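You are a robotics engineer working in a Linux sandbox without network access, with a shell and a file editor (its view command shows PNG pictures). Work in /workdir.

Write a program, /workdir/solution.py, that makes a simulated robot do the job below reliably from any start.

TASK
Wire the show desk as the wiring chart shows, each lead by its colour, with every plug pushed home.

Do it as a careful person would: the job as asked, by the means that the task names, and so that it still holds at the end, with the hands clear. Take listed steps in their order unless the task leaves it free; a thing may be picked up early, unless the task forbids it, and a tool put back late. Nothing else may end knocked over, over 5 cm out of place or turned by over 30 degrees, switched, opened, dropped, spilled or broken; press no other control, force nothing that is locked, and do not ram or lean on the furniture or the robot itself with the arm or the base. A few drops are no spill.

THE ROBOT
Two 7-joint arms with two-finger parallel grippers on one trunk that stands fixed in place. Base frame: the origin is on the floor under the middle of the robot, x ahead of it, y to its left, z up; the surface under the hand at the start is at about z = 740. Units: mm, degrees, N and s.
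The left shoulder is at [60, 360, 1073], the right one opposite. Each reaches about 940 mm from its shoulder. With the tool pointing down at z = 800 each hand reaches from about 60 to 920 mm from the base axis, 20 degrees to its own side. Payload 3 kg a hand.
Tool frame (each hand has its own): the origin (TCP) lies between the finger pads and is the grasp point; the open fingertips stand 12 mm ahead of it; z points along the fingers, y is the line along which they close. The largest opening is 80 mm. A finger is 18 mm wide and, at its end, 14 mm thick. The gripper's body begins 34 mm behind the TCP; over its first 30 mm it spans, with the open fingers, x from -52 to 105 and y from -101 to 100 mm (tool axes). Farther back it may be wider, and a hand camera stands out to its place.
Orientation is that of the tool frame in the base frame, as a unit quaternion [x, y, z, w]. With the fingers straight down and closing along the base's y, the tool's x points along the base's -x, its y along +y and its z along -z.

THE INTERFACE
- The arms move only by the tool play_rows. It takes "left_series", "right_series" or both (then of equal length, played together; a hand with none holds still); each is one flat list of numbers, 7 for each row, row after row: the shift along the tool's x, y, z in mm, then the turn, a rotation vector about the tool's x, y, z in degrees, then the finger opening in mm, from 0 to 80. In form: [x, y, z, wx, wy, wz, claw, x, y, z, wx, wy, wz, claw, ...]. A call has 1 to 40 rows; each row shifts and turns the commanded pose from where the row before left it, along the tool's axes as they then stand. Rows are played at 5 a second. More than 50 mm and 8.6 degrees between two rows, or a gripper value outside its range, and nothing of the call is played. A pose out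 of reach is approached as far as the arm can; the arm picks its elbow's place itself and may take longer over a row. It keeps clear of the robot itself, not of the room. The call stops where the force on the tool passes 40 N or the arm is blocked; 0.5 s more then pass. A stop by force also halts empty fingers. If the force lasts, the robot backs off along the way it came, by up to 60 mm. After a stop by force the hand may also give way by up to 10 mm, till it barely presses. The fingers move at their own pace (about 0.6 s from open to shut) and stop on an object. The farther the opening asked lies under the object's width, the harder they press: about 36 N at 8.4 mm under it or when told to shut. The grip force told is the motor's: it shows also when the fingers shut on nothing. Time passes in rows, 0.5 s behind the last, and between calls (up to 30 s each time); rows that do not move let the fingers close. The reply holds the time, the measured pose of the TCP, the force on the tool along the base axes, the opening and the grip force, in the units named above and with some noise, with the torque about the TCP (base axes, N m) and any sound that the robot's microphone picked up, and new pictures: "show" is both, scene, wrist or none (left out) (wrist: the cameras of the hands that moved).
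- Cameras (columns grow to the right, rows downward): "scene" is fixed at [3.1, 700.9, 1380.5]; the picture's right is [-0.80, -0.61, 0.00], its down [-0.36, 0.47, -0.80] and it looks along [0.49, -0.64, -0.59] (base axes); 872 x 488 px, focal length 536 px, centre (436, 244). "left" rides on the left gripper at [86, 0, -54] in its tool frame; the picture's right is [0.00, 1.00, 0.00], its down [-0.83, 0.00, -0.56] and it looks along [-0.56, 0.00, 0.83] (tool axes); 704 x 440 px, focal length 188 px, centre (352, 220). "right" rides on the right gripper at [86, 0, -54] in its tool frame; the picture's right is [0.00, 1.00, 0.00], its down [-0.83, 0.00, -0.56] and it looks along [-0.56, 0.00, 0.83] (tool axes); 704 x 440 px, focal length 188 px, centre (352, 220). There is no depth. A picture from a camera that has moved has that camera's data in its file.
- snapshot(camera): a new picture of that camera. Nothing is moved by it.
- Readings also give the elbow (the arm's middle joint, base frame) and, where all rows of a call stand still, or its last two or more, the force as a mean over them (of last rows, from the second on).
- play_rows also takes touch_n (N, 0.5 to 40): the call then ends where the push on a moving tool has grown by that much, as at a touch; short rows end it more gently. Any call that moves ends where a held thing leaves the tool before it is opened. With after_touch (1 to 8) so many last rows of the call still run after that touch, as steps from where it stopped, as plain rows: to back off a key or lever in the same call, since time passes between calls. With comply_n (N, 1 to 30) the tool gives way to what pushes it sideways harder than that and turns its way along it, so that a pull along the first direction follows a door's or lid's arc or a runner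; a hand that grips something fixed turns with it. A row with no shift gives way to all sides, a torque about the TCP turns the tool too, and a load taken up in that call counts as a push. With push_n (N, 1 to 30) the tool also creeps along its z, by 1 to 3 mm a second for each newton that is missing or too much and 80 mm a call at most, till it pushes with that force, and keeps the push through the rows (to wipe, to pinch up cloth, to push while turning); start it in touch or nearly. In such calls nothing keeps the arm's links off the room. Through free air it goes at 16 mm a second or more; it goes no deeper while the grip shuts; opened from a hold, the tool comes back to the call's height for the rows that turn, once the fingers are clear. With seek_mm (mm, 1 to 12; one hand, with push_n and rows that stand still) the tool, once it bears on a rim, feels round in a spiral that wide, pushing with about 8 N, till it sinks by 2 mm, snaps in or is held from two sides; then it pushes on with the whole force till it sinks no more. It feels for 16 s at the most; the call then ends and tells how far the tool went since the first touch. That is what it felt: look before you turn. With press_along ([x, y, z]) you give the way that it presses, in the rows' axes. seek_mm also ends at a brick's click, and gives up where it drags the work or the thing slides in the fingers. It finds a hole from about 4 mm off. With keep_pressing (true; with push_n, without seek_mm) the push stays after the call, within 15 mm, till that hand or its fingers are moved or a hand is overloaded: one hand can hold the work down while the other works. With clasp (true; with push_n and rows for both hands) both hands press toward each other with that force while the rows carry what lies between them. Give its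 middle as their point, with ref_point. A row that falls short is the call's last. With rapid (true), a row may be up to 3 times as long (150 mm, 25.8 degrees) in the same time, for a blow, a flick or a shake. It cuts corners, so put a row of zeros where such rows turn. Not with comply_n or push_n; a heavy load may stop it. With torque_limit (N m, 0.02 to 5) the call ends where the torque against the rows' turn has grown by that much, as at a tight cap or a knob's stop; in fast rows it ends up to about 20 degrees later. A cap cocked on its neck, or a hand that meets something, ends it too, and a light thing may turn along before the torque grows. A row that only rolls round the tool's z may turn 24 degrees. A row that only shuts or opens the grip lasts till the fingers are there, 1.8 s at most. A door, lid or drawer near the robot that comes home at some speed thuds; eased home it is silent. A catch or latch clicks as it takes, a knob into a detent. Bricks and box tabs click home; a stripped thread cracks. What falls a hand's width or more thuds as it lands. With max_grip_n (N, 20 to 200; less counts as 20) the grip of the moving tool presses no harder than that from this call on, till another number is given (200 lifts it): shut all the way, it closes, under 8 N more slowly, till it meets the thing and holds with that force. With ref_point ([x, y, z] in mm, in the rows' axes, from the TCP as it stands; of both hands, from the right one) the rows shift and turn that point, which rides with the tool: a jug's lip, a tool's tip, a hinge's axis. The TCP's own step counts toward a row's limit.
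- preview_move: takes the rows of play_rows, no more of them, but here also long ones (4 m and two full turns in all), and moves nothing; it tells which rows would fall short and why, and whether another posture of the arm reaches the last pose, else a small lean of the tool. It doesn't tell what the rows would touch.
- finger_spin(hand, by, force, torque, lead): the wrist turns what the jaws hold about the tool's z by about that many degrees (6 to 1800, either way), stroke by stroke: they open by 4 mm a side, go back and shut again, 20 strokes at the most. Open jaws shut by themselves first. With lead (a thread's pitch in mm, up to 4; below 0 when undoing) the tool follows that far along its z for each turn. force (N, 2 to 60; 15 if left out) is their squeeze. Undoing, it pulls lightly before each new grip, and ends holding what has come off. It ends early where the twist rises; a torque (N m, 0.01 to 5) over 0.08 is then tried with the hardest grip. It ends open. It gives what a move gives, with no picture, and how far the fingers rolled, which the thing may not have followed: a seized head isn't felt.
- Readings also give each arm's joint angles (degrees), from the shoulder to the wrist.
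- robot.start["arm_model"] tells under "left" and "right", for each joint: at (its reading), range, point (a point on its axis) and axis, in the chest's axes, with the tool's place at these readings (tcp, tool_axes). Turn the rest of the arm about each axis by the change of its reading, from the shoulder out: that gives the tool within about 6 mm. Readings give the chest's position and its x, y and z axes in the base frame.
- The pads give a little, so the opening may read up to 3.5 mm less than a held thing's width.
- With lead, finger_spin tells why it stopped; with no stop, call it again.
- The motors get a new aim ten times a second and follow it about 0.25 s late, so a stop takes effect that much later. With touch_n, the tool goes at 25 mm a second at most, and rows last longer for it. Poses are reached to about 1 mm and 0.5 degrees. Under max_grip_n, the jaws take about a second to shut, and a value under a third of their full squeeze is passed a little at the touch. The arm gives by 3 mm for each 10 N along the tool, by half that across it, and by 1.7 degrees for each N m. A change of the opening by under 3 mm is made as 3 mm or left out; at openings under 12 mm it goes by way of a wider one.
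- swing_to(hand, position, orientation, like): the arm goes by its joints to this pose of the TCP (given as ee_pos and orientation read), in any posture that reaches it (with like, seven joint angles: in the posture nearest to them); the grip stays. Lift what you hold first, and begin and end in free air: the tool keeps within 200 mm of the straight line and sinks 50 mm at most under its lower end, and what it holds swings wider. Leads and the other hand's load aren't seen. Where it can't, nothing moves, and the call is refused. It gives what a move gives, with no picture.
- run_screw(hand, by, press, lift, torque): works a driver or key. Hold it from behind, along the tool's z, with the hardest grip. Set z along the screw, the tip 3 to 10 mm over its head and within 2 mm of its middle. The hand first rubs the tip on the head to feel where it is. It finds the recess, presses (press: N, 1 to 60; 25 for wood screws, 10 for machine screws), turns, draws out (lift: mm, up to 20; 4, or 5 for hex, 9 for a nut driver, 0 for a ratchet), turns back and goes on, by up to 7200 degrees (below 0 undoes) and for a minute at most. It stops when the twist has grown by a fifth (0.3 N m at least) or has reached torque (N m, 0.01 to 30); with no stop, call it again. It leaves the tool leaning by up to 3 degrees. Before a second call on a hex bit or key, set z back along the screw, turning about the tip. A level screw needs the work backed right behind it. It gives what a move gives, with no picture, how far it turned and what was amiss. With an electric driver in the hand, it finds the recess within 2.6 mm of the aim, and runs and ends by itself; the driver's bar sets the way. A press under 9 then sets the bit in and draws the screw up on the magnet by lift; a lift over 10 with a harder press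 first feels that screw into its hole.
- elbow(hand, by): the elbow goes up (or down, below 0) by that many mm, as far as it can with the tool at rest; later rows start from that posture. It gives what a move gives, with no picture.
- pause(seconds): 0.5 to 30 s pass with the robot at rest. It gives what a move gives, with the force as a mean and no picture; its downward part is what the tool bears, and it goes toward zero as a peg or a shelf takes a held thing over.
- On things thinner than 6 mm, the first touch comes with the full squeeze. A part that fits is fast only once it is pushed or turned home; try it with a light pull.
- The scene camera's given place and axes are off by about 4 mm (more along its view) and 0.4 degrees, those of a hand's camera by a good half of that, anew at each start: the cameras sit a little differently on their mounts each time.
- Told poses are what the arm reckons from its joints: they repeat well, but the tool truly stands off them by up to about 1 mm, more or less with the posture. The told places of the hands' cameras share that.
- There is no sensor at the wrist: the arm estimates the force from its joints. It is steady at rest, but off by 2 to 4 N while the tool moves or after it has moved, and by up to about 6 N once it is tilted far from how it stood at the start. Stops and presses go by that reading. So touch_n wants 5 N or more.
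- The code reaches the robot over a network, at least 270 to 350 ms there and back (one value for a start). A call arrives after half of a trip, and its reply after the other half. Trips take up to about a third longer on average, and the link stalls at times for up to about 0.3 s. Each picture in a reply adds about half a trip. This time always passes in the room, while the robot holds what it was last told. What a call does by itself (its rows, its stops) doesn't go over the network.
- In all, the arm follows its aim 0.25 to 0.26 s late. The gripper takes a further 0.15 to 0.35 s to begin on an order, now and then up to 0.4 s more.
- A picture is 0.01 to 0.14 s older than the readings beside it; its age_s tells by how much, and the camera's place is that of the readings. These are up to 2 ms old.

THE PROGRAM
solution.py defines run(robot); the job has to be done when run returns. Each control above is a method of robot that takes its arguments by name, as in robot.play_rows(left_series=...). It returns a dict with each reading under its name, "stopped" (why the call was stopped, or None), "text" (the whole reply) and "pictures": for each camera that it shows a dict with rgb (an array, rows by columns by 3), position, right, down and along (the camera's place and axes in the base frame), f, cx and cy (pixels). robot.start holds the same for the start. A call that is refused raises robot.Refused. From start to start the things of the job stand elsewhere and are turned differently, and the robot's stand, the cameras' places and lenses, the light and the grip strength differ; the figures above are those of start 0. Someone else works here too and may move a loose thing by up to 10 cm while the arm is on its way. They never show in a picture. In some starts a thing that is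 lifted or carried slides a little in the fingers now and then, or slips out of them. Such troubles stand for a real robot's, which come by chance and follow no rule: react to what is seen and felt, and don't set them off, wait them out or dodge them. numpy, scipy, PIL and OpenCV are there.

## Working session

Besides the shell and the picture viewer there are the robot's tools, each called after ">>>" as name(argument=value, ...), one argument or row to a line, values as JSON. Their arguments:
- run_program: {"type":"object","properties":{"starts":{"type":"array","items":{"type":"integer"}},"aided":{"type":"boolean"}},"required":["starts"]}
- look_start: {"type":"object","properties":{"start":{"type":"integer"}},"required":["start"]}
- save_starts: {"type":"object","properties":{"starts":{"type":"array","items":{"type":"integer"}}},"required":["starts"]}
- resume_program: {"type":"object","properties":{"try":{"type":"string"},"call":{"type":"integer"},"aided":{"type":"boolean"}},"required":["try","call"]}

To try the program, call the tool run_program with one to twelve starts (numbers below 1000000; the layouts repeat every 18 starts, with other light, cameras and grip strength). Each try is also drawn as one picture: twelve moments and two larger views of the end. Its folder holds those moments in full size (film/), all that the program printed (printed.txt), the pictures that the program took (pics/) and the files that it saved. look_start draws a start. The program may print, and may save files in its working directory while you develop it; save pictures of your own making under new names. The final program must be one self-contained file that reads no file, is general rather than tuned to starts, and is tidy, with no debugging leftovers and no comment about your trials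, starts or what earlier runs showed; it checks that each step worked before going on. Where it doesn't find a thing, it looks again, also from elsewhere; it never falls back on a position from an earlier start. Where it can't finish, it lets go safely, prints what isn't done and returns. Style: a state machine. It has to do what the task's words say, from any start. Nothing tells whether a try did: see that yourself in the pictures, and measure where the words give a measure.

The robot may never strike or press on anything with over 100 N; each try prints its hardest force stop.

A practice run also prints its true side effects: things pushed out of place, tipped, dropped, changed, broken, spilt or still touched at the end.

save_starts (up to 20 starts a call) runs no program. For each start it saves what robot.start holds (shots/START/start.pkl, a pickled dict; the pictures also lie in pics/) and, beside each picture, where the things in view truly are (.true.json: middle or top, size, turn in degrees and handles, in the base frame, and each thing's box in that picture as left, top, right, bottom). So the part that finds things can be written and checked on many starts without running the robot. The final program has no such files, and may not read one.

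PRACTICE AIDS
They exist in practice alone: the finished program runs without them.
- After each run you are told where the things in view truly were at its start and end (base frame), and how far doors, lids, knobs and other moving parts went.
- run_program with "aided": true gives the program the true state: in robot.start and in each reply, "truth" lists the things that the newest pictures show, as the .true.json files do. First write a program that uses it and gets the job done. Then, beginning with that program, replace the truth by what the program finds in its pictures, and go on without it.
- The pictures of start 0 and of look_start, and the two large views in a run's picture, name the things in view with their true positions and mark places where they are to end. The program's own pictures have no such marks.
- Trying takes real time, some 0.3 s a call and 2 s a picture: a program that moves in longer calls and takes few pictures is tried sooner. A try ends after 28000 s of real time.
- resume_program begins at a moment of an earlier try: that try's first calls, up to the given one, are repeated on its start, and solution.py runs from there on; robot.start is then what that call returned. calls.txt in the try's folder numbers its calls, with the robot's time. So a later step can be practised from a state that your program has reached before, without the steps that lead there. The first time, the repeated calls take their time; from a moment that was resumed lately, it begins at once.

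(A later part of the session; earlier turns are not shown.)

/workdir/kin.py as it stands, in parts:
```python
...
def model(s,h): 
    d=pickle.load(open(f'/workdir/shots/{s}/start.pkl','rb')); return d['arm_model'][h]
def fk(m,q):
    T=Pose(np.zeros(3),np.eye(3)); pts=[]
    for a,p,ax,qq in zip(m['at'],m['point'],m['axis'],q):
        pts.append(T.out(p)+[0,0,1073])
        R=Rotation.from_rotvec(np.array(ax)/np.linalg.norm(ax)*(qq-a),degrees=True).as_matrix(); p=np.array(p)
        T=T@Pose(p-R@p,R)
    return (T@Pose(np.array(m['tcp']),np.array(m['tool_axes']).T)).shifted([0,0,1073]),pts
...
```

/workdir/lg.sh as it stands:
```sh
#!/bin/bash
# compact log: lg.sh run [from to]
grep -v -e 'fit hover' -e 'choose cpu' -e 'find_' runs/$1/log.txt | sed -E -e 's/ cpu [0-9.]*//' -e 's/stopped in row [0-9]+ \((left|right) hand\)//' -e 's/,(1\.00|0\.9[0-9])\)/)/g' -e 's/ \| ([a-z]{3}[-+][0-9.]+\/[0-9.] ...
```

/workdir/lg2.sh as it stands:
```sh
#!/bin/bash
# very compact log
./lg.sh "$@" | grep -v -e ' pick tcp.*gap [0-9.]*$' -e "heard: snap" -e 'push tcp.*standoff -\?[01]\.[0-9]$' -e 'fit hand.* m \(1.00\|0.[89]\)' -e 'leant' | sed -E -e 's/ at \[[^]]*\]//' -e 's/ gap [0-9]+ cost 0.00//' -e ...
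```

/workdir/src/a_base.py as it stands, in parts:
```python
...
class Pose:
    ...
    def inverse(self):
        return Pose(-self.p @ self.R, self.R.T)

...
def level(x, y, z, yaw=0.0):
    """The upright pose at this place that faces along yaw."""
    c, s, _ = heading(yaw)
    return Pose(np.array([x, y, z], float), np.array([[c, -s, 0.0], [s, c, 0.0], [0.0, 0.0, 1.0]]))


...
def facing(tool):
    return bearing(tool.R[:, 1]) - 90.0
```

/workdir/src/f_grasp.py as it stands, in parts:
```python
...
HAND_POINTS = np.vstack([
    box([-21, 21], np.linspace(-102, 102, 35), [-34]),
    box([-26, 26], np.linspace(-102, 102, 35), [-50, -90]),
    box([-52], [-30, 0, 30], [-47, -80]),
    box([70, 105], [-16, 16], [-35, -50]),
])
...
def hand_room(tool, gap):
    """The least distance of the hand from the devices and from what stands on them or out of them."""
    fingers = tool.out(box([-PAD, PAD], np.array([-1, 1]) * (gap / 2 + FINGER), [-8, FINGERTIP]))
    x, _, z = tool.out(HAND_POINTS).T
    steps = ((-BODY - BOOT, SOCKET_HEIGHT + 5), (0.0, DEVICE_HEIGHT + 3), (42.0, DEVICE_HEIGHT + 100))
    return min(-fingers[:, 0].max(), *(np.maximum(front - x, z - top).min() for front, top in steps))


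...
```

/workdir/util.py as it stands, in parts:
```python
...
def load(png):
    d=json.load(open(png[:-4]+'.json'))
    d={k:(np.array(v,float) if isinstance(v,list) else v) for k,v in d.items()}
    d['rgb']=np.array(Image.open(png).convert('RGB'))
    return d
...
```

```bash
cd /workdir && cat dbg_job.py; cat mk_resume.py; cat sv.py; cat build.sh
```

```text
def _log(*a):
    with open('log.txt','a') as f: f.write(' '.join(str(x) for x in a)+'\n')
np.set_printoptions(precision=1,suppress=True,linewidth=200)
_play0=Arm._arrive
def _play(self,reply,end):
    ok=_play0(self,reply,end)
    extra=[l for l in self.reply['text'].split('\n') if l.startswith(('heard','the ','stopped')) ]
    extra=[e.replace('the commanded pose is now the measured one','').replace('tool went since the first touch','').replace('it sank and bears again, or is held from two sides','sank')[:130] for e in extra]
    if extra: _log('     !',self.reply['time_s'],self.pose.p,'F',self.reply[self.name+'_force'],'gap',self.gap,extra)
    elif self.off_by(end)[0]>3 or self.off_by(end)[1]>2: _log('     ! short',self.reply['time_s'],self.pose.p,np.array(self.off_by(end)))
    return ok
Arm._arrive=_play
_note0=Arm._note
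def _note(self,reply):
    _note0(self,reply)
    with open('joints.txt','a') as f: f.write(f"{reply['time_s']} {self.name[0]} {TAG[0].split(' ')[0]} {np.array(reply[self.name+'_ee_pos']).round()} t{-self.pose.pitch:.0f} y{facing(self.pose):.0f} q {np.array(reply[self.name+'_joint angles']).round()} e {np.array(reply[self.name+'_elbow']).round()}\n".replace('. ',' ').replace('.]',']'))
Arm._note=_note
_fit0=fit_plug
def fit_plug(views,colour,guess,freedom,*a,**k):
    r=_fit0(views,colour,guess,freedom,*a,**k)
    d=guess.inverse()@r.pose
    if freedom is IN_HAND or freedom is UNDER_HAND:
        _log('     fit','hand' if freedom is IN_HAND else 'hover',d.p,Rotation.from_matrix(d.R).as_rotvec(degrees=True),'m %.2f'%r.match,'v',NV[0]-1)
    if freedom is IN_SOCKET: SEAT.append(f'{colour[:3]}{d.p[0]:+.1f}/{r.match:.2f}/{body_share(views,r):.2f}')
    return r
SEAT=[]
def _nm(e): return ('K' if e.colour=='black' else e.colour[0].upper())+e.name[0]
def _run(self):
    state=self.find_desk; n=0
    while state:
        name=state.__name__; TAG[0]=name+(' '+_nm(self.end) if self.end else ''); t0=_time.process_time()
        state=state(); a=self.arm; n+=1
        s=f"{a.reply['time_s'] if a else 0} {name}"
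        if name=='find_chart': s+=f' {self.chart}'
        if name=='find_sockets': s+=' '+' '.join(f'{x.frame.p} {x.frame.yaw:.2f} {x.mount}' for x in self.arms)+' '+' '.join(f'{_nm(e)}{e.y:.1f}' for e in self.ends)
        if name=='survey':
            s+=f' v{NV[0]-3} '+' '.join(f'{_nm(e)}'+('=' if e.home else f'({e.plug.pose.p[0]:.0f},{e.plug.pose.p[1]:.0f},{e.plug.pose.p[2]:.1f},{e.plug.pose.yaw:.0f},{e.plug.match:.2f})' if e.plug else '?') for e in self.ends if e.arm is a)+' | '+' '.join(SEAT); SEAT.clear()
        if name=='choose' and state in (self.pick,self.tug):
            g=self.grasp; P=self.planner
            s+=f' {_nm(self.end)} try{self.end.tries}'
            if g: s+=f' at {g.tool.p} yaw {wrap(facing(g.tool)):.0f} tilt {-g.tool.pitch:.0f} gap {g.gap:.0f} cost {g.cost:.2f}'+(f' TUG to {g.path[-1].p}' if g.on_cord else ' RETREAT' if g.path else '')+(' UNDER' if P.under_a_cord(self.end) else '')
            s+=' | '+' '.join(f'{_nm(e)}:'+(f'{x.cost:.1f}' if x else 'X') for e,x in P.grasps.items() if not x or x.cost>0)
        if name in ('pick','push','tug','lay_down','tip_over','square_up'): s+=f' tcp {a.pose.p} yaw {facing(a.pose):.1f} tilt {-a.pose.pitch:.1f} gap {a.gap}'
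        if name=='push': s+=f' standoff {self.standoff():.1f}'
        if name in ('survey','choose'): s+=f' cpu {_time.process_time()-t0:.1f}'
        if not (name in('lift','carry','line_up','let_go') and state.__name__ in ('carry','line_up','push','survey')): _log(s,'->',state.__name__ if state else None)
        if n>330: break
    left=[_nm(e) for e in self.ends if not e.home]
    _log('END',left); print('left:',left)
Job.run=_run
# mk_resume.py run time [exp.py]: builds solution.py so that it goes on from the survey that ended at that time
import sys,json,re,os
run,t=sys.argv[1],float(sys.argv[2])
V=[json.loads(l) for l in open(f'runs/{run}/views.jsonl')]; L=open(f'runs/{run}/log.txt').read().split('\n')
arms={h:[(v['frame'],v['mount']) for v in V if v['hand']==h][-1] for h in('left','right')}
sy={n:float(y) for n,y in re.findall(r'([A-Z][md])(-?[0-9.]+)',[l for l in L if 'find_sockets' in l and 'survey' in l][0])}
home=set()
for l in L:
    m=re.match(r'([0-9.]+) (survey|choose|push)',l)
    if not m or float(m.group(1))>t+.01: continue
    if m.group(2)=='survey':
        for n,v in re.findall(r'([A-Z][md])([(=?])',l.split('|')[0]): (home.add if v=='=' else home.discard)(n)
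    if m.group(2)=='choose': cur=l.split()[2]
    if m.group(2)=='push' and 'let_go' in l: home.add(cur)
hand=[l.split()[1] for l in open(f'runs/{run}/joints.txt') if float(l.split()[0])<=t+.01][-1]
open('v/resume.py','w').write(f'''
def _restore(self):
    CN=dict(Y='yellow',G='green',R='red',O='orange',K='black',B='blue')
    for a in self.arms:
        fr,mo={arms}[a.name]; a.frame=level(*fr); a.mount=np.array(mo); a._note(self.robot.start); a.aim=a.pose
    for c in 'YGROKB':
        p=[End(CN[c],n,self.arms[c in 'OKB'],{sy}[c+n[0]]) for n in ('mixer','device')]; p[0].partner,p[1].partner=p[1],p[0]; self.ends+=p
    for e in self.ends:
        if _nm(e) in {sorted(home)}: e.home=True; e.tries=1; e.plug=Plug(e.colour,e.seat)
    self.arm=self.arms[{hand=='r'}]
    return getattr(self,START[0])
START=['survey']
Job.find_desk=_restore
'''+(open(sys.argv[3]).read() if sys.argv[3:] else ''))
os.system('./build.sh dbg v/resume.py')
print([l[:90] for l in open(f'runs/{run}/calls.txt') if f'{t:.1f}' in l],sorted(home),hand)
# usage: sv.py run out idx... [-c cols -s scale]
import sys,argparse
from dev import *
a=argparse.ArgumentParser();a.add_argument('run');a.add_argument('out');a.add_argument('idx',nargs='+',type=int);a.add_argument('-c',type=int,default=3);a.add_argument('-s',type=float,default=1);a.add_argument('--crop',default=None)
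a=a.parse_args()
V=run_views(a.run)
ims=[]
for i in a.idx:
    im=np.ascontiguousarray(u8(mview(V[i]))[::-1,::-1])
    if a.crop:
        l,t,r,b=map(int,a.crop.split(',')); im=np.ascontiguousarray(im[t:b,l:r])
    if a.s!=1: im=cv2.resize(im,None,fx=a.s,fy=a.s,interpolation=cv2.INTER_AREA if a.s<1 else cv2.INTER_CUBIC)
    cv2.putText(im,f"{i} {V[i]['t']} {V[i]['tag']}",(3,12),0,0.42,(255,0,255),1,cv2.LINE_AA)
    ims.append(im)
sheet(ims,a.out,a.c,rot=False)
#!/bin/bash
cd /workdir
cat src/[a-y]_*.py > solution.py
if [ "$1" != final ]; then cat dbg_log.py dbg_job.py $2 >> solution.py; fi
python3 -m py_compile solution.py && wc -l solution.py
```

```bash
cd /workdir && awk '$1>=560 && $1<=600' runs/032_start122/joints.txt; python3 sv.py 032_start122 v/a.png 70 71 72 73 74 75 -c 2 -s 1
```

```text
560.2 r survey [ 599 -497  899] t-18 y-0 q [-14  23   1 111  -5  64 -10] e [ 256 -407 1330]
567.7 r tug [ 524 -338  880] t-8 y-220 q [-84  61  87 141 -82  66 -84] e [ 170 -629 1223]
569.5 r tug [ 524 -339  803] t-25 y-221 q [ -74   58   73  144 -110   63  -63] e [ 212 -609 1220]
572.2 r tug [ 524 -338  758] t-25 y-221 q [ -69   61   65  141 -116   63  -59] e [ 234 -609 1194]
573.9 r tug [ 525 -337  758] t-25 y-221 q [ -69   62   65  141 -116   63  -60] e [ 235 -608 1194]
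581.0 r tug [ 583 -477  761] t-25 y-209 q [ -80   61   60  130 -116   46  -88] e [ 182 -640 1189]
582.0 r tug [ 583 -476  756] t-25 y-209 q [ -80   62   60  129 -117   46  -88] e [ 184 -640 1186]
583.6 r let_go [ 583 -476  756] t-25 y-209 q [ -79   62   60  129 -117   46  -88] e [ 185 -640 1186]
585.2 r let_go [ 584 -477  828] t-25 y-209 q [ -86   55   69  134 -106   46  -94] e [ 157 -629 1232]
586.2 r survey [ 584 -476  830] t-25 y-209 q [ -86   54   69  134 -106   46  -94] e [ 156 -628 1234]
588.4 r survey [ 564 -485  785] t-14 y-260 q [-60  41  49 125 -67  51 -65] e [ 237 -546 1275]
592.4 r survey [ 600 -500  899] t-19 y-1 q [-54  32  45 109 -28  70   5] e [ 236 -502 1309]
595.1 r survey [ 494 -351  900] t-18 y0 q [  2   6  -1 136   0  56   1] e [ 176 -357 1378]
596.4 r survey [ 494 -351  900] t-18 y0 q [  2   6  -0 136   0  56   1] e [ 176 -357 1378]
598.3 r survey [ 599 -205  899] t-18 y0 q [ 14  24   0 110   5  64  12] e [ 257 -308 1328]
599.7 r survey [ 599 -206  900] t-18 y0 q [ 14  24   0 110   5  64  12] e [ 256 -309 1329]
```

View /workdir/v/a.png

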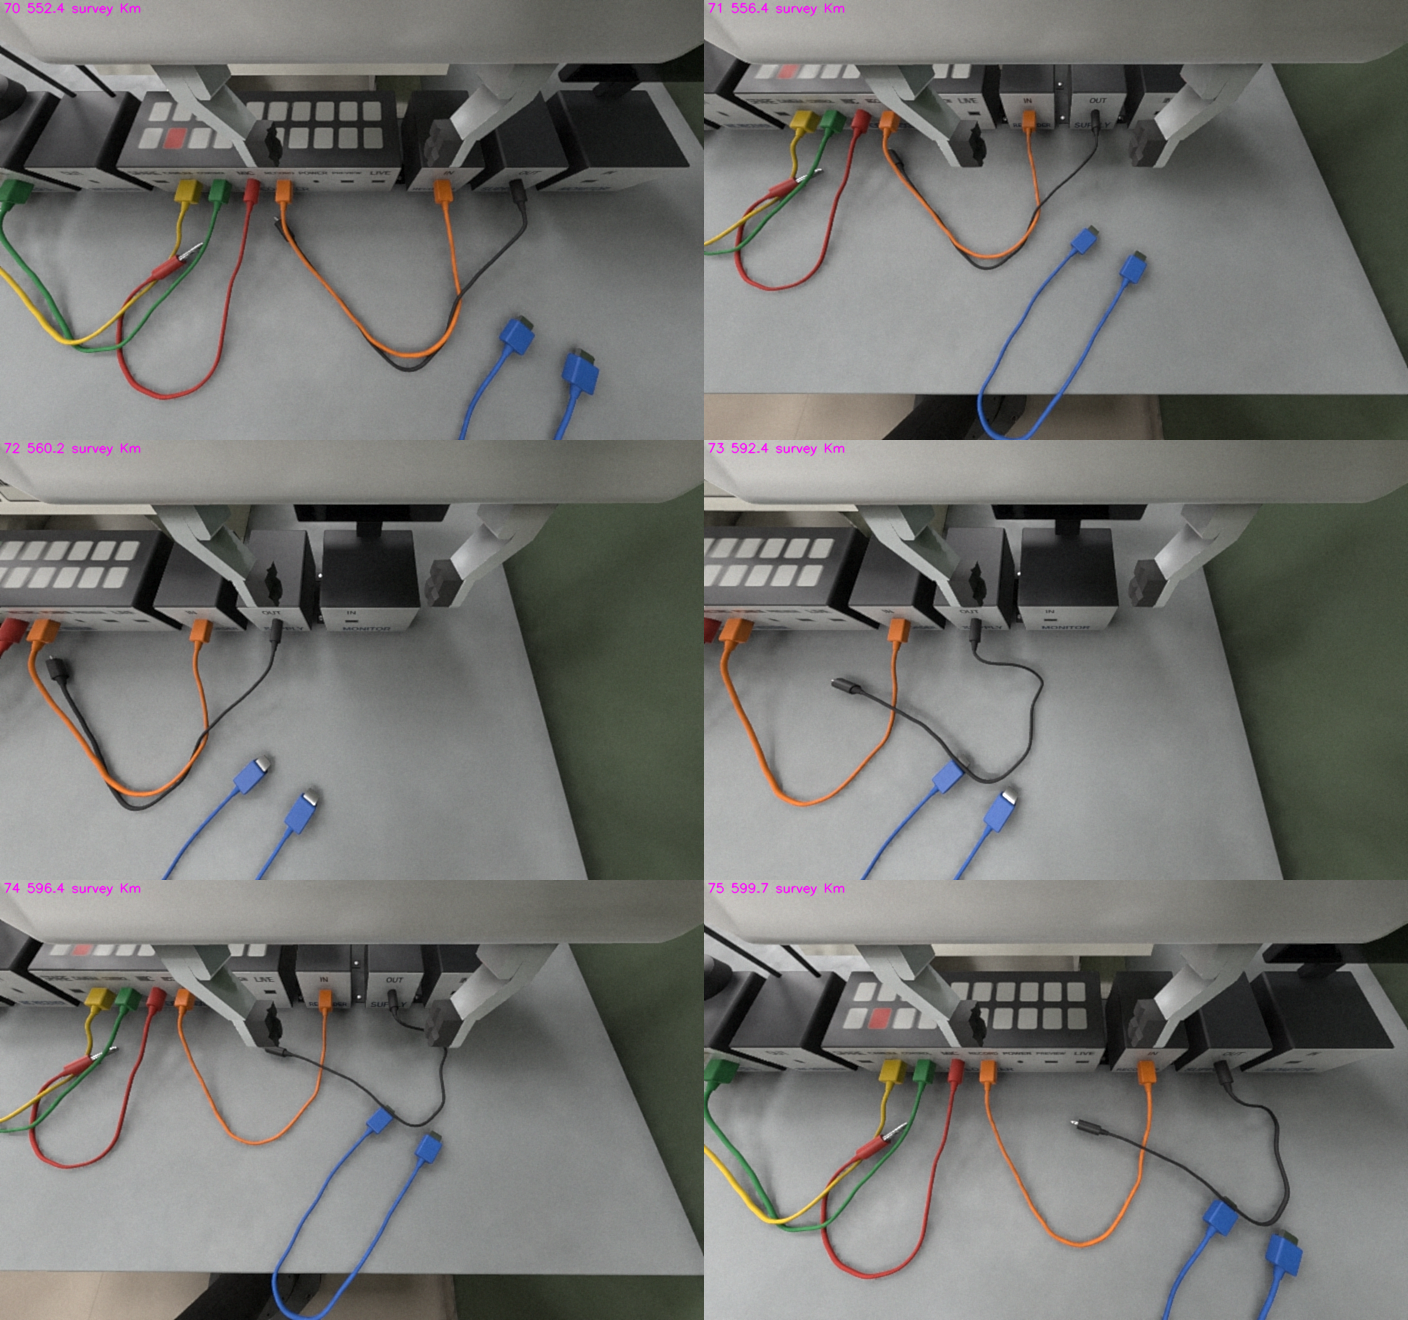

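```bash
cd /workdir && cat kin.py; sed -n 1,60p dev.py; ls runs | tail -60 | tr '\n' ' '; cat runs/032_start122/printed.txt | cut -c1-300 | head -30; python3 - <<'E'
import json,glob
t=json.load(open(glob.glob('shots/0/*scene*.true.json')[0] if glob.glob('shots/0/*scene*.true.json') else glob.glob('shots/0/*/*scene*.true.json')[0]))
for x in (t if isinstance(t,list) else t['things']):
    if 'plug' not in x['name']: print({k:v for k,v in x.items() if k!='box'})
E
```

```text
from dev import *
def model(s,h): 
    d=pickle.load(open(f'/workdir/shots/{s}/start.pkl','rb')); return d['arm_model'][h]
def fk(m,q):
    T=Pose(np.zeros(3),np.eye(3)); pts=[]
    for a,p,ax,qq in zip(m['at'],m['point'],m['axis'],q):
        pts.append(T.out(p)+[0,0,1073])
        R=Rotation.from_rotvec(np.array(ax)/np.linalg.norm(ax)*(qq-a),degrees=True).as_matrix(); p=np.array(p)
        T=T@Pose(p-R@p,R)
    return (T@Pose(np.array(m['tcp']),np.array(m['tool_axes']).T)).shifted([0,0,1073]),pts
def ik(m,pose,like):
    lo,hi=np.array(m['range']).T
    def r(q):
        T,_=fk(m,q); return np.r_[T.p-pose.p,5*Rotation.from_matrix(pose.R.T@T.R).as_rotvec(degrees=True),0.01*(q-like)]
    f=least_squares(r,np.array(like,float),bounds=(lo+1,hi-1)); return f.x,np.linalg.norm(f.fun[:6])
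if __name__=='__main__':
    m=model(0,'right'); like=np.array([0,0,0,130,0,60,0.])
    for yaw in (0,40,-40):
      print('yaw',yaw)
      for x in (280,320,360,400,500,630):
        row=[]
        for y in (-450,-360,-260,-150,0):
            q,e=ik(m,tool_at(x,y,754,yaw,8),like); _,pts=fk(m,q)
            row.append(f'e{e:.0f} {q[0]:4.0f},{q[2]:4.0f},{q[3]:3.0f},{q[4]:4.0f},{q[5]:3.0f} y{pts[3][1]:.0f}')
        print(x,' | '.join(row))
    ims=[]
    for s in (0,6,14):
        v=start_views(s)[1]; xs=np.arange(900,100,-2.);ys=np.arange(0,-1000,-2.)
        P=np.stack(np.broadcast_arrays(xs[:,None],ys,0.),-1); im=np.ascontiguousarray(v.sample(v.rgb,P).astype(np.uint8))
        for y in range(0,1000,100): cv2.line(im,(y//2,380),(y//2,400),(255,0,255)); cv2.putText(im,str(y),(y//2,375),0,.35,(255,0,255))
        ims.append(im)
    sheet(ims,'v/a.png',3,rot=False)
import glob,os,pickle,json,sys,time
src=''.join(open(f).read() for f in sorted(glob.glob('/workdir/src/[a-y]_*.py')))
exec(compile(src,'src','exec'))
from PIL import Image
def start_views(s):
    d=pickle.load(open(f'/workdir/shots/{s}/start.pkl','rb'))
    F=level(0,0,740)
    return [View(d['pictures'][h],F,F.inverse()@Pose(np.array(d[h+'_ee_pos']),Rotation.from_quat(d[h+'_orientation']).as_matrix()),d[h+'_finger_gap'],np.zeros(6)) for h in ('left','right')]
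CAMR=np.array([[0,1,0],[-0.8275,0,-0.5615],[-0.5615,0,0.8275]]).T
def file_view(png,gap=80,mount=np.zeros(6)):
    d=json.load(open(png[:-4]+'.json')); d['rgb']=np.array(Image.open(png).convert('RGB'))
    R=np.column_stack([d[k] for k in ('right','down','along')])@CAMR.T
    return View(d,Pose(np.array(d['position'])-R@CAMERA_IN_TOOL,R),gap,mount)
def u8(v): return np.ascontiguousarray(np.clip(v.rgb,0,255).astype(np.uint8))
def poly(im,px,col=(255,0,255),closed=True,s=1):
    cv2.polylines(im,[np.round(((np.clip(px,-3000,3000)+.5)*s-.5)*16).astype(np.int32)],closed,col,1,cv2.LINE_AA,shift=4)
def sheet(ims,out,cols=3,rot=True,scale=1):
    ims=[np.ascontiguousarray(i[::-1,::-1]) if rot else i for i in ims]
    if scale!=1: ims=[cv2.resize(i,None,fx=scale,fy=scale,interpolation=cv2.INTER_AREA if scale<1 else cv2.INTER_CUBIC) for i in ims]
    h=max(i.shape[0] for i in ims);w=max(i.shape[1] for i in ims)
    M=np.zeros((h*((len(ims)+cols-1)//cols),w*min(cols,len(ims)),3),np.uint8)
    for k,i in enumerate(ims): M[(k//cols)*h:(k//cols)*h+i.shape[0],(k%cols)*w:(k%cols)*w+i.shape[1]]=i
    Image.fromarray(M).save(out)
def run_views(run):
    run=f'/workdir/runs/{run}'
    pics=[(f[:-5]+'.png',json.load(open(f))) for f in sorted(glob.glob(run+'/pics/*.json')) if 'true' not in f]
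    out=[];k0=0
    for l in open(run+'/views.jsonl'):
        m=json.loads(l)
        c=[k for k,(f,j) in enumerate(pics) if m['hand'] in f and np.allclose(j['position'],m['cam'],atol=.06) and np.allclose(j['along'],m['along'],atol=3e-4)]
        c2=[k for k in c if k>=k0] or c[-1:]
        if not c2: out.append(m); continue
        k=c2[0]; k0=k+1
        m['png']=pics[k][0]; m['json']=pics[k][1]; out.append(m)
    return out
def mview(m,mount=None):
    d=dict(m['json']); d['rgb']=np.array(Image.open(m['png']).convert('RGB'))
    return View(d,level(*m['frame']),Pose(np.array(m['p']),np.array(m['R'])),m['gap'],np.array(m['mount']) if mount is None else mount)
np.set_printoptions(precision=1,suppress=True,linewidth=200)
def draw_plug(im,v,pl,s=1,col=(255,0,255)):
    for P in (body_points(pl.kind),BOOT_POINTS,tip_points(pl.kind)): poly(im,v.outline(pl.pose.out(P)),col,s=s)
PAL=dict(yellow=(255,255,0),green=(0,200,0),red=(255,0,0),orange=(255,130,0),black=(0,0,0),blue=(0,80,255))
def paint_im(p):
    im=np.full(p.grey.shape+(3,),200,np.uint8)
    for c,m in p.masks.items(): im[m]=PAL[c]
    return im
def true_plug(t):
    c=t['name'].split()[0]; y=t['yaw']+90
    return Plug(c,Pose(np.array(t['centre'])+heading(y)*(t['size'][2]/2-KINDS[c].tip-14),turn('Z',y)))
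def ortho(views,area,z=2.2,s=2):
    xs=np.arange(10,-330,-1./s);ys=np.arange(area.ys[-1],area.ys[0],-1./s)
    P=np.stack(np.broadcast_arrays(xs[:,None],ys,z),-1)
    best=np.zeros(P.shape[:2]+(3,),np.float32);bd=np.full(P.shape[:2],1e9)
    for v in views:
        d=np.hypot(*(P-v.camera.p)[...,:2].transpose(2,0,1))+1e4*~v.sees(P); k=d<bd
        best[k]=v.sample(v.rgb,P)[k]; bd[k]=d[k]
    f=lambda p:np.stack([(ys[0]-np.asarray(p)[...,1])*s,(xs[0]-np.asarray(p)[...,0])*s],-1)
    return np.ascontiguousarray(np.clip(best*1.15,0,255).astype(np.uint8)),f
def cords_im(views,side,s=1.5):
    A=Area(side);C=Cords(views,A);im,f=ortho(views,A,s=s); im2=np.full_like(im,225)
017_start36 017_start41 017_start42 017_start43 017_start44 017_start45 017_start47 017_start48 017_start50 017_start51 017_start52 017_start53 018_start45 019_start45 020_start45 021_start45 021_start47 021_start54 021_start55 021_start56 021_start57 021_start58 021_start59 021_start61 021_start66 021_start68 021_start69 022_start55 023_start55 024_start55 025_start55 026_start55 027_start55 028_start66 029_start66 030_start66 031_start72 031_start73 031_start74 031_start76 031_start78 031_start79 031_start80 031_start84 031_start86 031_start87 031_start91 031_start97 032_start111 032_start113 032_start117 032_start118 032_start119 032_start120 032_start121 032_start122 032_start124 032_start125 032_start127 032_start133 left: []
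{'name': 'yellow lead', 'centre': [346.0, 232.0, 743.0], 'corners': [[266.0, 214.0, 742.0], [446.0, 194.0, 746.0], [451.0, 254.0, 746.0], [271.0, 261.0, 742.0]], 'top_z': 746.0}
{'name': 'green lead', 'centre': [334.0, 414.0, 743.0], 'corners': [[252.0, 409.0, 742.0], [426.0, 359.0, 747.0], [441.0, 417.0, 747.0], [260.0, 457.0, 742.0]], 'top_z': 748.0}
{'name': 'red lead', 'centre': [343.0, 100.0, 743.0], 'corners': [[266.0, 86.0, 742.0], [435.0, 59.0, 747.0], [442.0, 119.0, 747.0], [274.0, 128.0, 742.0]], 'top_z': 748.0}
{'name': 'orange lead', 'centre': [263.0, -58.0, 743.0], 'corners': [[181.0, -75.0, 740.0], [361.0, -97.0, 746.0], [370.0, -36.0, 745.0], [187.0, -32.0, 741.0]], 'top_z': 746.0}
{'name': 'black lead', 'centre': [374.0, -117.0, 743.0], 'corners': [[295.0, -136.0, 742.0], [475.0, -158.0, 746.0], [478.0, -97.0, 746.0], [293.0, -88.0, 742.0]], 'top_z': 747.0}
{'name': 'blue lead', 'centre': [337.0, -372.0, 743.0], 'corners': [[255.0, -384.0, 742.0], [275.0, -429.0, 742.0], [443.0, -351.0, 746.0], [416.0, -298.0, 746.0]], 'top_z': 746.0}
```

```bash
cd /workdir && cat > t_swing.py <<'E'
# replays all logged swings in joint space: least height of the fingertips and room to the devices
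from kin import *
import re
def swings(run):
    calls=[l.split() for l in open(f'runs/{run}/calls.txt')]
    ts={float(c[1]) for c in calls if c[3]=='swing_to'}
    last={}
    for l in open(f'runs/{run}/joints.txt'):
        t,h=float(l.split()[0]),l.split()[1]
        q=np.array(re.search(r'q \[([^]]*)\]',l).group(1).split(),float)
        if t in ts and h in last: yield t,h,l.split()[2],last[h],q
        last[h]=q
M={h[0]:model(0,h) for h in('left','right')}
if __name__=='__main__':
  out=[]
  for r in sorted(glob.glob('runs/03[12]_*')+glob.glob('runs/021_*')):
    run=r[5:]; V=[json.loads(l) for l in open(r+'/views.jsonl')]
    F={h[0]:level(*[v['frame'] for v in V if v['hand']==h][-1]) for h in('left','right')}
    for t,h,tag,q0,q1 in swings(run):
        if tag.startswith('find') or np.abs(q1-q0).max()<35: continue
        P=[F[h].inverse()@fk(M[h],q0+(q1-q0)*s)[0] for s in np.linspace(0,1,15)]
        rooms=[hand_room(p,30)if p.p[2]<0 else min(np.maximum(f-p.out(HAND_POINTS)[:,0],p.out(HAND_POINTS)[:,2]-top).min() for f,top in((-38,37),(0,63),(42,260))) for p in P]
        out.append((min(rooms),min(p.p[2] for p in P),P[0].p[2],P[-1].p[2],facing(P[0]),facing(P[-1]),max(p.p[0] for p in P),np.abs(q1-q0).max(),run,t,h,tag))
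  print(len(out))
  for o in sorted(out)[:14]: print('room %.0f zmin %.0f z %.0f>%.0f yaw %.0f>%.0f xmax %.0f dq %.0f %s %s %s %s'%o)
  print()
  for o in sorted(out,key=lambda o:o[1])[:10]: print('room %.0f zmin %.0f z %.0f>%.0f yaw %.0f>%.0f xmax %.0f dq %.0f %s %s %s %s'%o)
E
python3 t_swing.py
```

```text
1332
room -24 zmin 140 z 157>140 yaw 1>-264 xmax -30 dq 53 032_start113 766.3 l pick
room -23 zmin 144 z 158>144 yaw 1>-265 xmax -29 dq 52 032_start113 742.9 l pick
room -11 zmin 141 z 158>141 yaw -1>64 xmax -31 dq 54 032_start113 805.9 l pick
room -10 zmin 142 z 159>142 yaw -1>7 xmax -17 dq 36 021_start61 575.0 r tug
room -10 zmin 137 z 160>137 yaw -1>-1 xmax -17 dq 37 031_start73 485.5 r pick
room -9 zmin 137 z 164>137 yaw 1>-6 xmax -19 dq 39 032_start113 355.7 l pick
room -8 zmin 138 z 163>138 yaw 1>1 xmax -18 dq 41 031_start74 358.3 r pick
room -7 zmin 145 z 161>145 yaw -0>3 xmax -20 dq 36 021_start68 848.5 r pick
room -5 zmin 147 z 164>147 yaw 0>-18 xmax -24 dq 40 031_start87 377.0 r pick
room -5 zmin 44 z 90>46 yaw -209>-259 xmax -62 dq 39 032_start122 588.4 r survey
room -5 zmin 91 z 91>157 yaw -0>-0 xmax -6 dq 40 031_start72 600.1 r survey
room -4 zmin 139 z 161>139 yaw 1>3 xmax -24 dq 36 021_start68 780.2 r pick
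room -4 zmin 95 z 95>163 yaw 1>1 xmax -5 dq 40 021_start54 546.1 r survey
room -3 zmin 91 z 91>155 yaw 0>0 xmax -5 dq 35 031_start72 348.6 l survey

room 2 zmin 16 z 161>144 yaw -0>-220 xmax -49 dq 86 032_start122 567.7 r tug
room -5 zmin 44 z 90>46 yaw -209>-259 xmax -62 dq 39 032_start122 588.4 r survey
room 14 zmin 57 z 92>155 yaw -88>-0 xmax -46 dq 66 032_start122 681.4 l survey
room 11 zmin 63 z 85>162 yaw -74>-0 xmax -43 dq 78 031_start78 613.7 r survey
room 13 zmin 71 z 85>159 yaw 67>1 xmax -45 dq 53 021_start66 1246.0 r survey
room 10 zmin 77 z 95>162 yaw -83>-1 xmax -43 dq 84 021_start45 572.7 r survey
room 13 zmin 77 z 87>158 yaw -266>1 xmax -46 dq 87 021_start66 1384.9 r survey
room 5 zmin 81 z 81>161 yaw -0>-0 xmax -16 dq 36 032_start117 654.4 r survey
room 14 zmin 82 z 91>160 yaw -264>-1 xmax -46 dq 85 032_start113 751.5 l survey
room 17 zmin 82 z 90>154 yaw -53>1 xmax -50 dq 49 032_start120 715.5 r survey
```

View /workdir/start0/pics/000_scene.png

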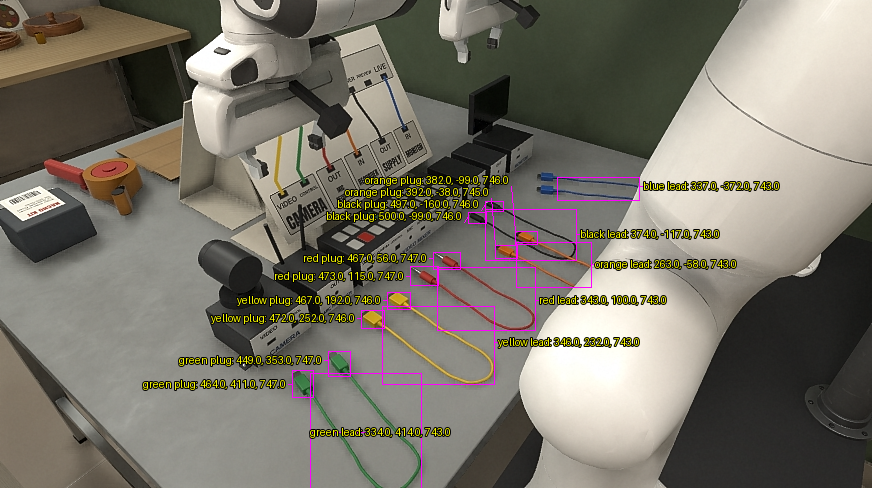

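```bash
cd /workdir && ./lg2.sh 032_start121 150 520 | grep -v short; python3 sv.py 032_start121 v/a.png 39 40 41 43 44 45 -c 2 -s 1
```

```text
198.1 v28 Gm(-135,346,7.7,2) Gd(-158,375,8.0,33) Rm(-100,45,7.9,-8) Rd(-91,105,8.0,-9)
198.1 > Rd try1 yaw -9 tilt 7 | Gm:0.6 Gd:X Bm:0.3
243.8 v33 Gm(-134,346,7.4,2) Gd(-158,375,7.6,32) Rm(-97,49,7.8,-45)
243.8 > Rm try1 yaw -45 | Gm:0.6 Gd:X Bm:0.3
274.6 push tcp [-13.9 45.3 39.9] yaw -0.1 tilt 5.0 gap 13.7 standoff -2.3
290.1 v38 Gm(-134,346,7.3,2) Gd(-158,375,7.7,32)
290.1 > Gm try1 yaw 2 tilt 6 gap 22 cost 0.62 RETREAT | Gm:0.6 Gd:X Bm:0.3
341.0 v43 Gd(-161,328,9.1,73)
341.0 > Gd try1 yaw 73 tilt 9 gap 25 cost 0.50 UNDER | Gd:0.5 Bm:0.3
353.5 pick tcp [-162.8 325. 18.2] yaw 73.6 tilt 8.5 gap 13.2 -> tip_over
366.5 tip_over tcp [-172.6 318.4 27.4] yaw -0.3 tilt 7.9 gap 30.2
380.9 v47 Gd(-88,336,8.9,47)
380.9 > Gd try2 yaw 47 tilt 9 gap 25 cost 0.50 UNDER | Gd:0.5 Bm:0.3
392.7 pick tcp [-90.9 334.6 18.8] yaw 47.1 tilt 9.3 gap 13.2 -> tip_over
404.8 tip_over tcp [-173.1 381.1 29.2] yaw -0.1 tilt 8.1 gap 30.2
419.2 v51 Gd(-51,350,8.9,37)
435.7 v54 Om(-88,-142,6.3,22) Od(-65,-198,6.2,22) Km(-67,-23,6.5,-22,0.89) Kd(-89,-79,6.8,-22) Bm(-157,-258,6.4,-24) Bd(-183,-309,5.6,-26)
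435.7 > Kd try1 yaw -22 | Gd:X Bm:0.3
483.5 v59 Om(-88,-142,5.9,21) Od(-65,-198,5.9,22) Km(-67,-31,7.2,44) Bm(-157,-258,6.7,-24) Bd(-183,-309,5.2,-26)
483.5 > Km try1 yaw 32 tilt 12 gap 26 cost 0.25 | Gd:X Km:0.2 Bm:X
```

View /workdir/v/a.png

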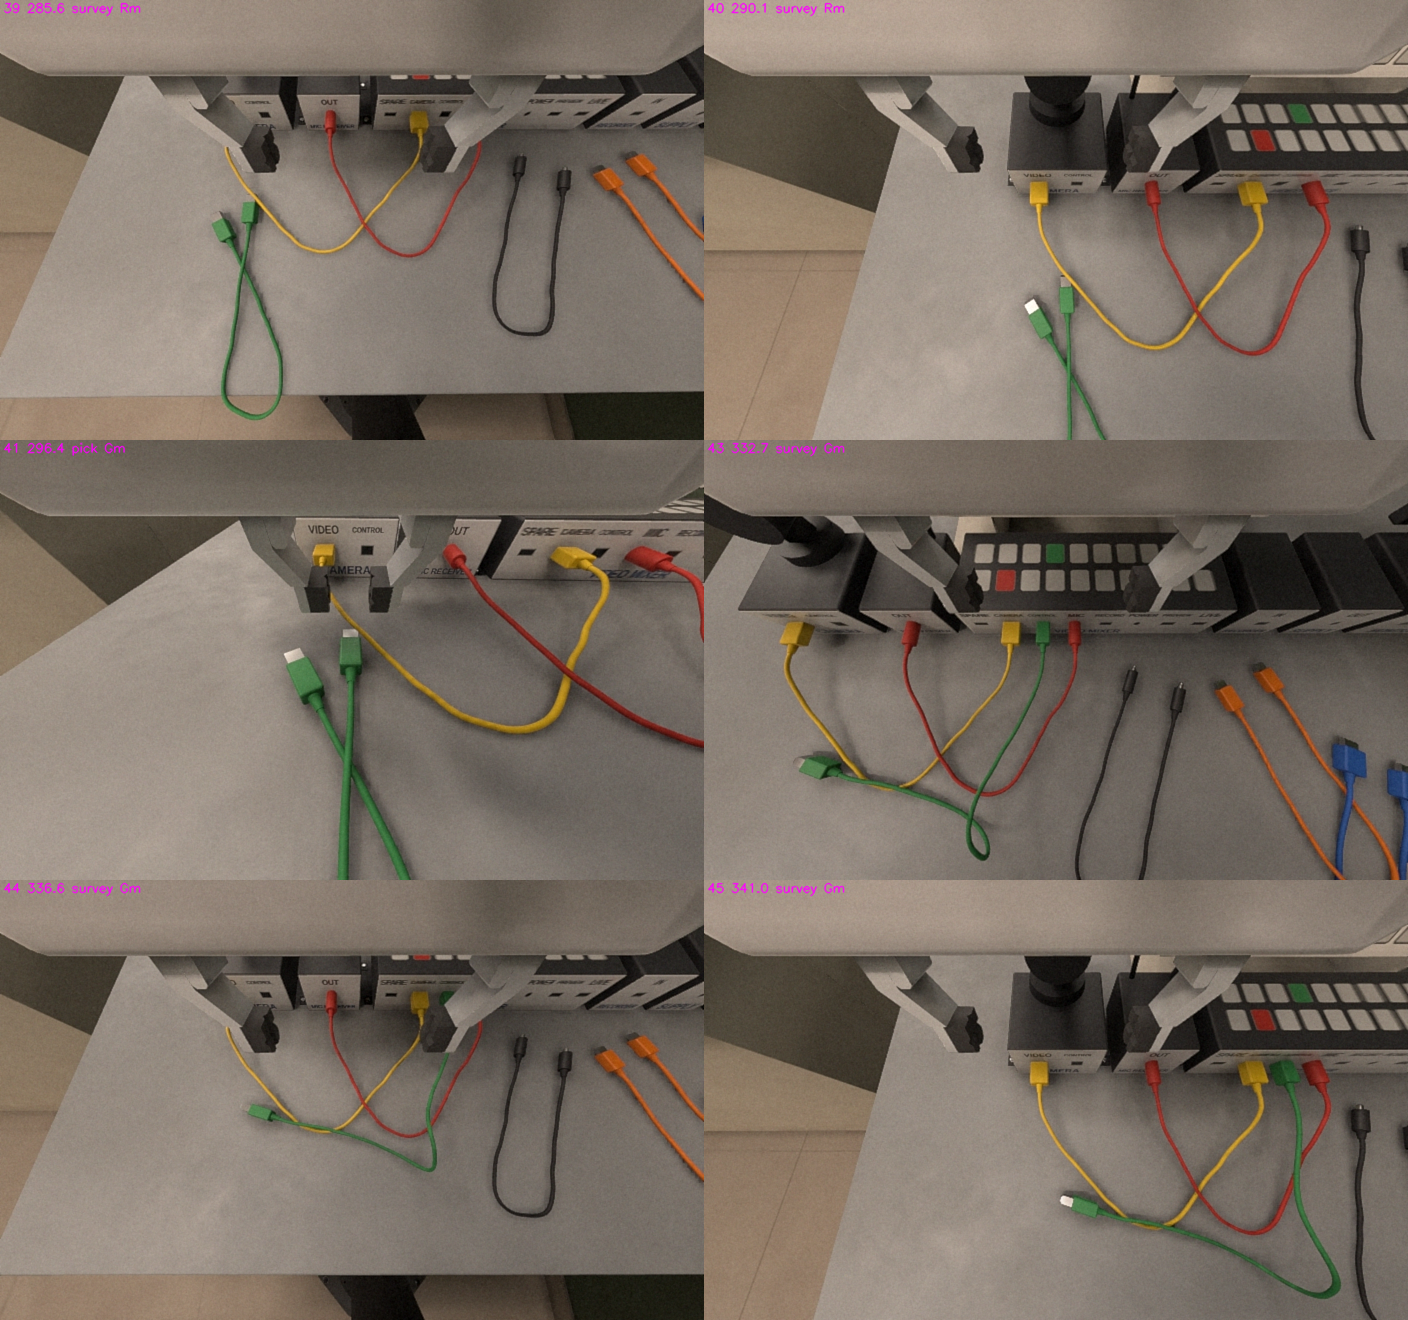

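```bash
cd /workdir && ./lg.sh 032_start121 0 200 | grep -v short; python3 sv.py 032_start121 v/a.png 0 15 18 19 23 25 -c 2 -s 1
```

```text
79.8 survey v15 Om(-88,-142,6.2,22) Od(-65,-198,6.1,22) Km(-67,-23,6.6,-21,0.87) Kd(-90,-78,6.6,-21) Bm(-157,-258,6.1,-24) Bd(-183,-309,5.4,-26)
97.7 survey v18 Ym(-109,174,6.6,-13) Yd(-91,233,6.6,-19) Gm(-117,316,7.4,34) Gd(-154,361,7.2,34) Rm(-99,45,7.5,-8) Rd(-91,105,7.6,-9)
97.7 choose Yd try1 at [-93.9 233.9 15. ] yaw -19 tilt 7 gap 30 cost 0.00 | Bm:0.3
110.6 pick tcp [-94. 234.1 15.6] yaw -18.9 tilt 6.7 gap 20.2
 fit hand [ 0.1 0.3 -0.5] [-0.8 0.5 -0.1] m 0.92 v 22
 ! 131.8 [-16.9 378.9 41.6] F [3.5, 3.1, -3.7] gap 20.2 ['the left : [7.0, 1.1, 0.8]', 'heard: snap', ': sank; ']
134.2 push tcp [-16.8 378.9 41.6] yaw -1.7 tilt 6.0 gap 20.2 standoff -0.3
148.8 survey v23 Ym(-106,176,7.1,-43) Yd= Gm(-134,346,7.7,2) Gd(-158,375,8.2,33) Rm(-99,45,8.0,-8) Rd(-91,105,8.0,-8)
148.8 choose Ym try1 at [-108.2 177.6 15.1] yaw -43 tilt 8 gap 30 cost 0.00 | Gm:0.1 Gd:X Bm:0.3
161.8 pick tcp [-108.1 177.3 14.5] yaw -43.1 tilt 7.9 gap 20.2
 fit hand [ 0.1 -0.2 -0.3] [-2.2 1.4 -1.2] m 0.95 v 27
 ! 182.1 [-16.4 121.1 40.6] F [-1.6, 0.8, 2.7] gap 20.2 ['the left : [7.1, 0.1, 0.7]', 'heard: snap', ': sank; ']
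184.6 push tcp [-16.3 121.2 40.6] yaw -0.3 tilt 6.6 gap 20.2 standoff -0.4
198.1 survey v28 Ym= Yd= Gm(-135,346,7.7,2) Gd(-158,375,8.0,33) Rm(-100,45,7.9,-8) Rd(-91,105,8.0,-9)
198.1 choose Rd try1 at [-93.9 105.2 15. ] yaw -9 tilt 7 gap 24 cost 0.00 | Gm:0.6 Gd:X Bm:0.3
```

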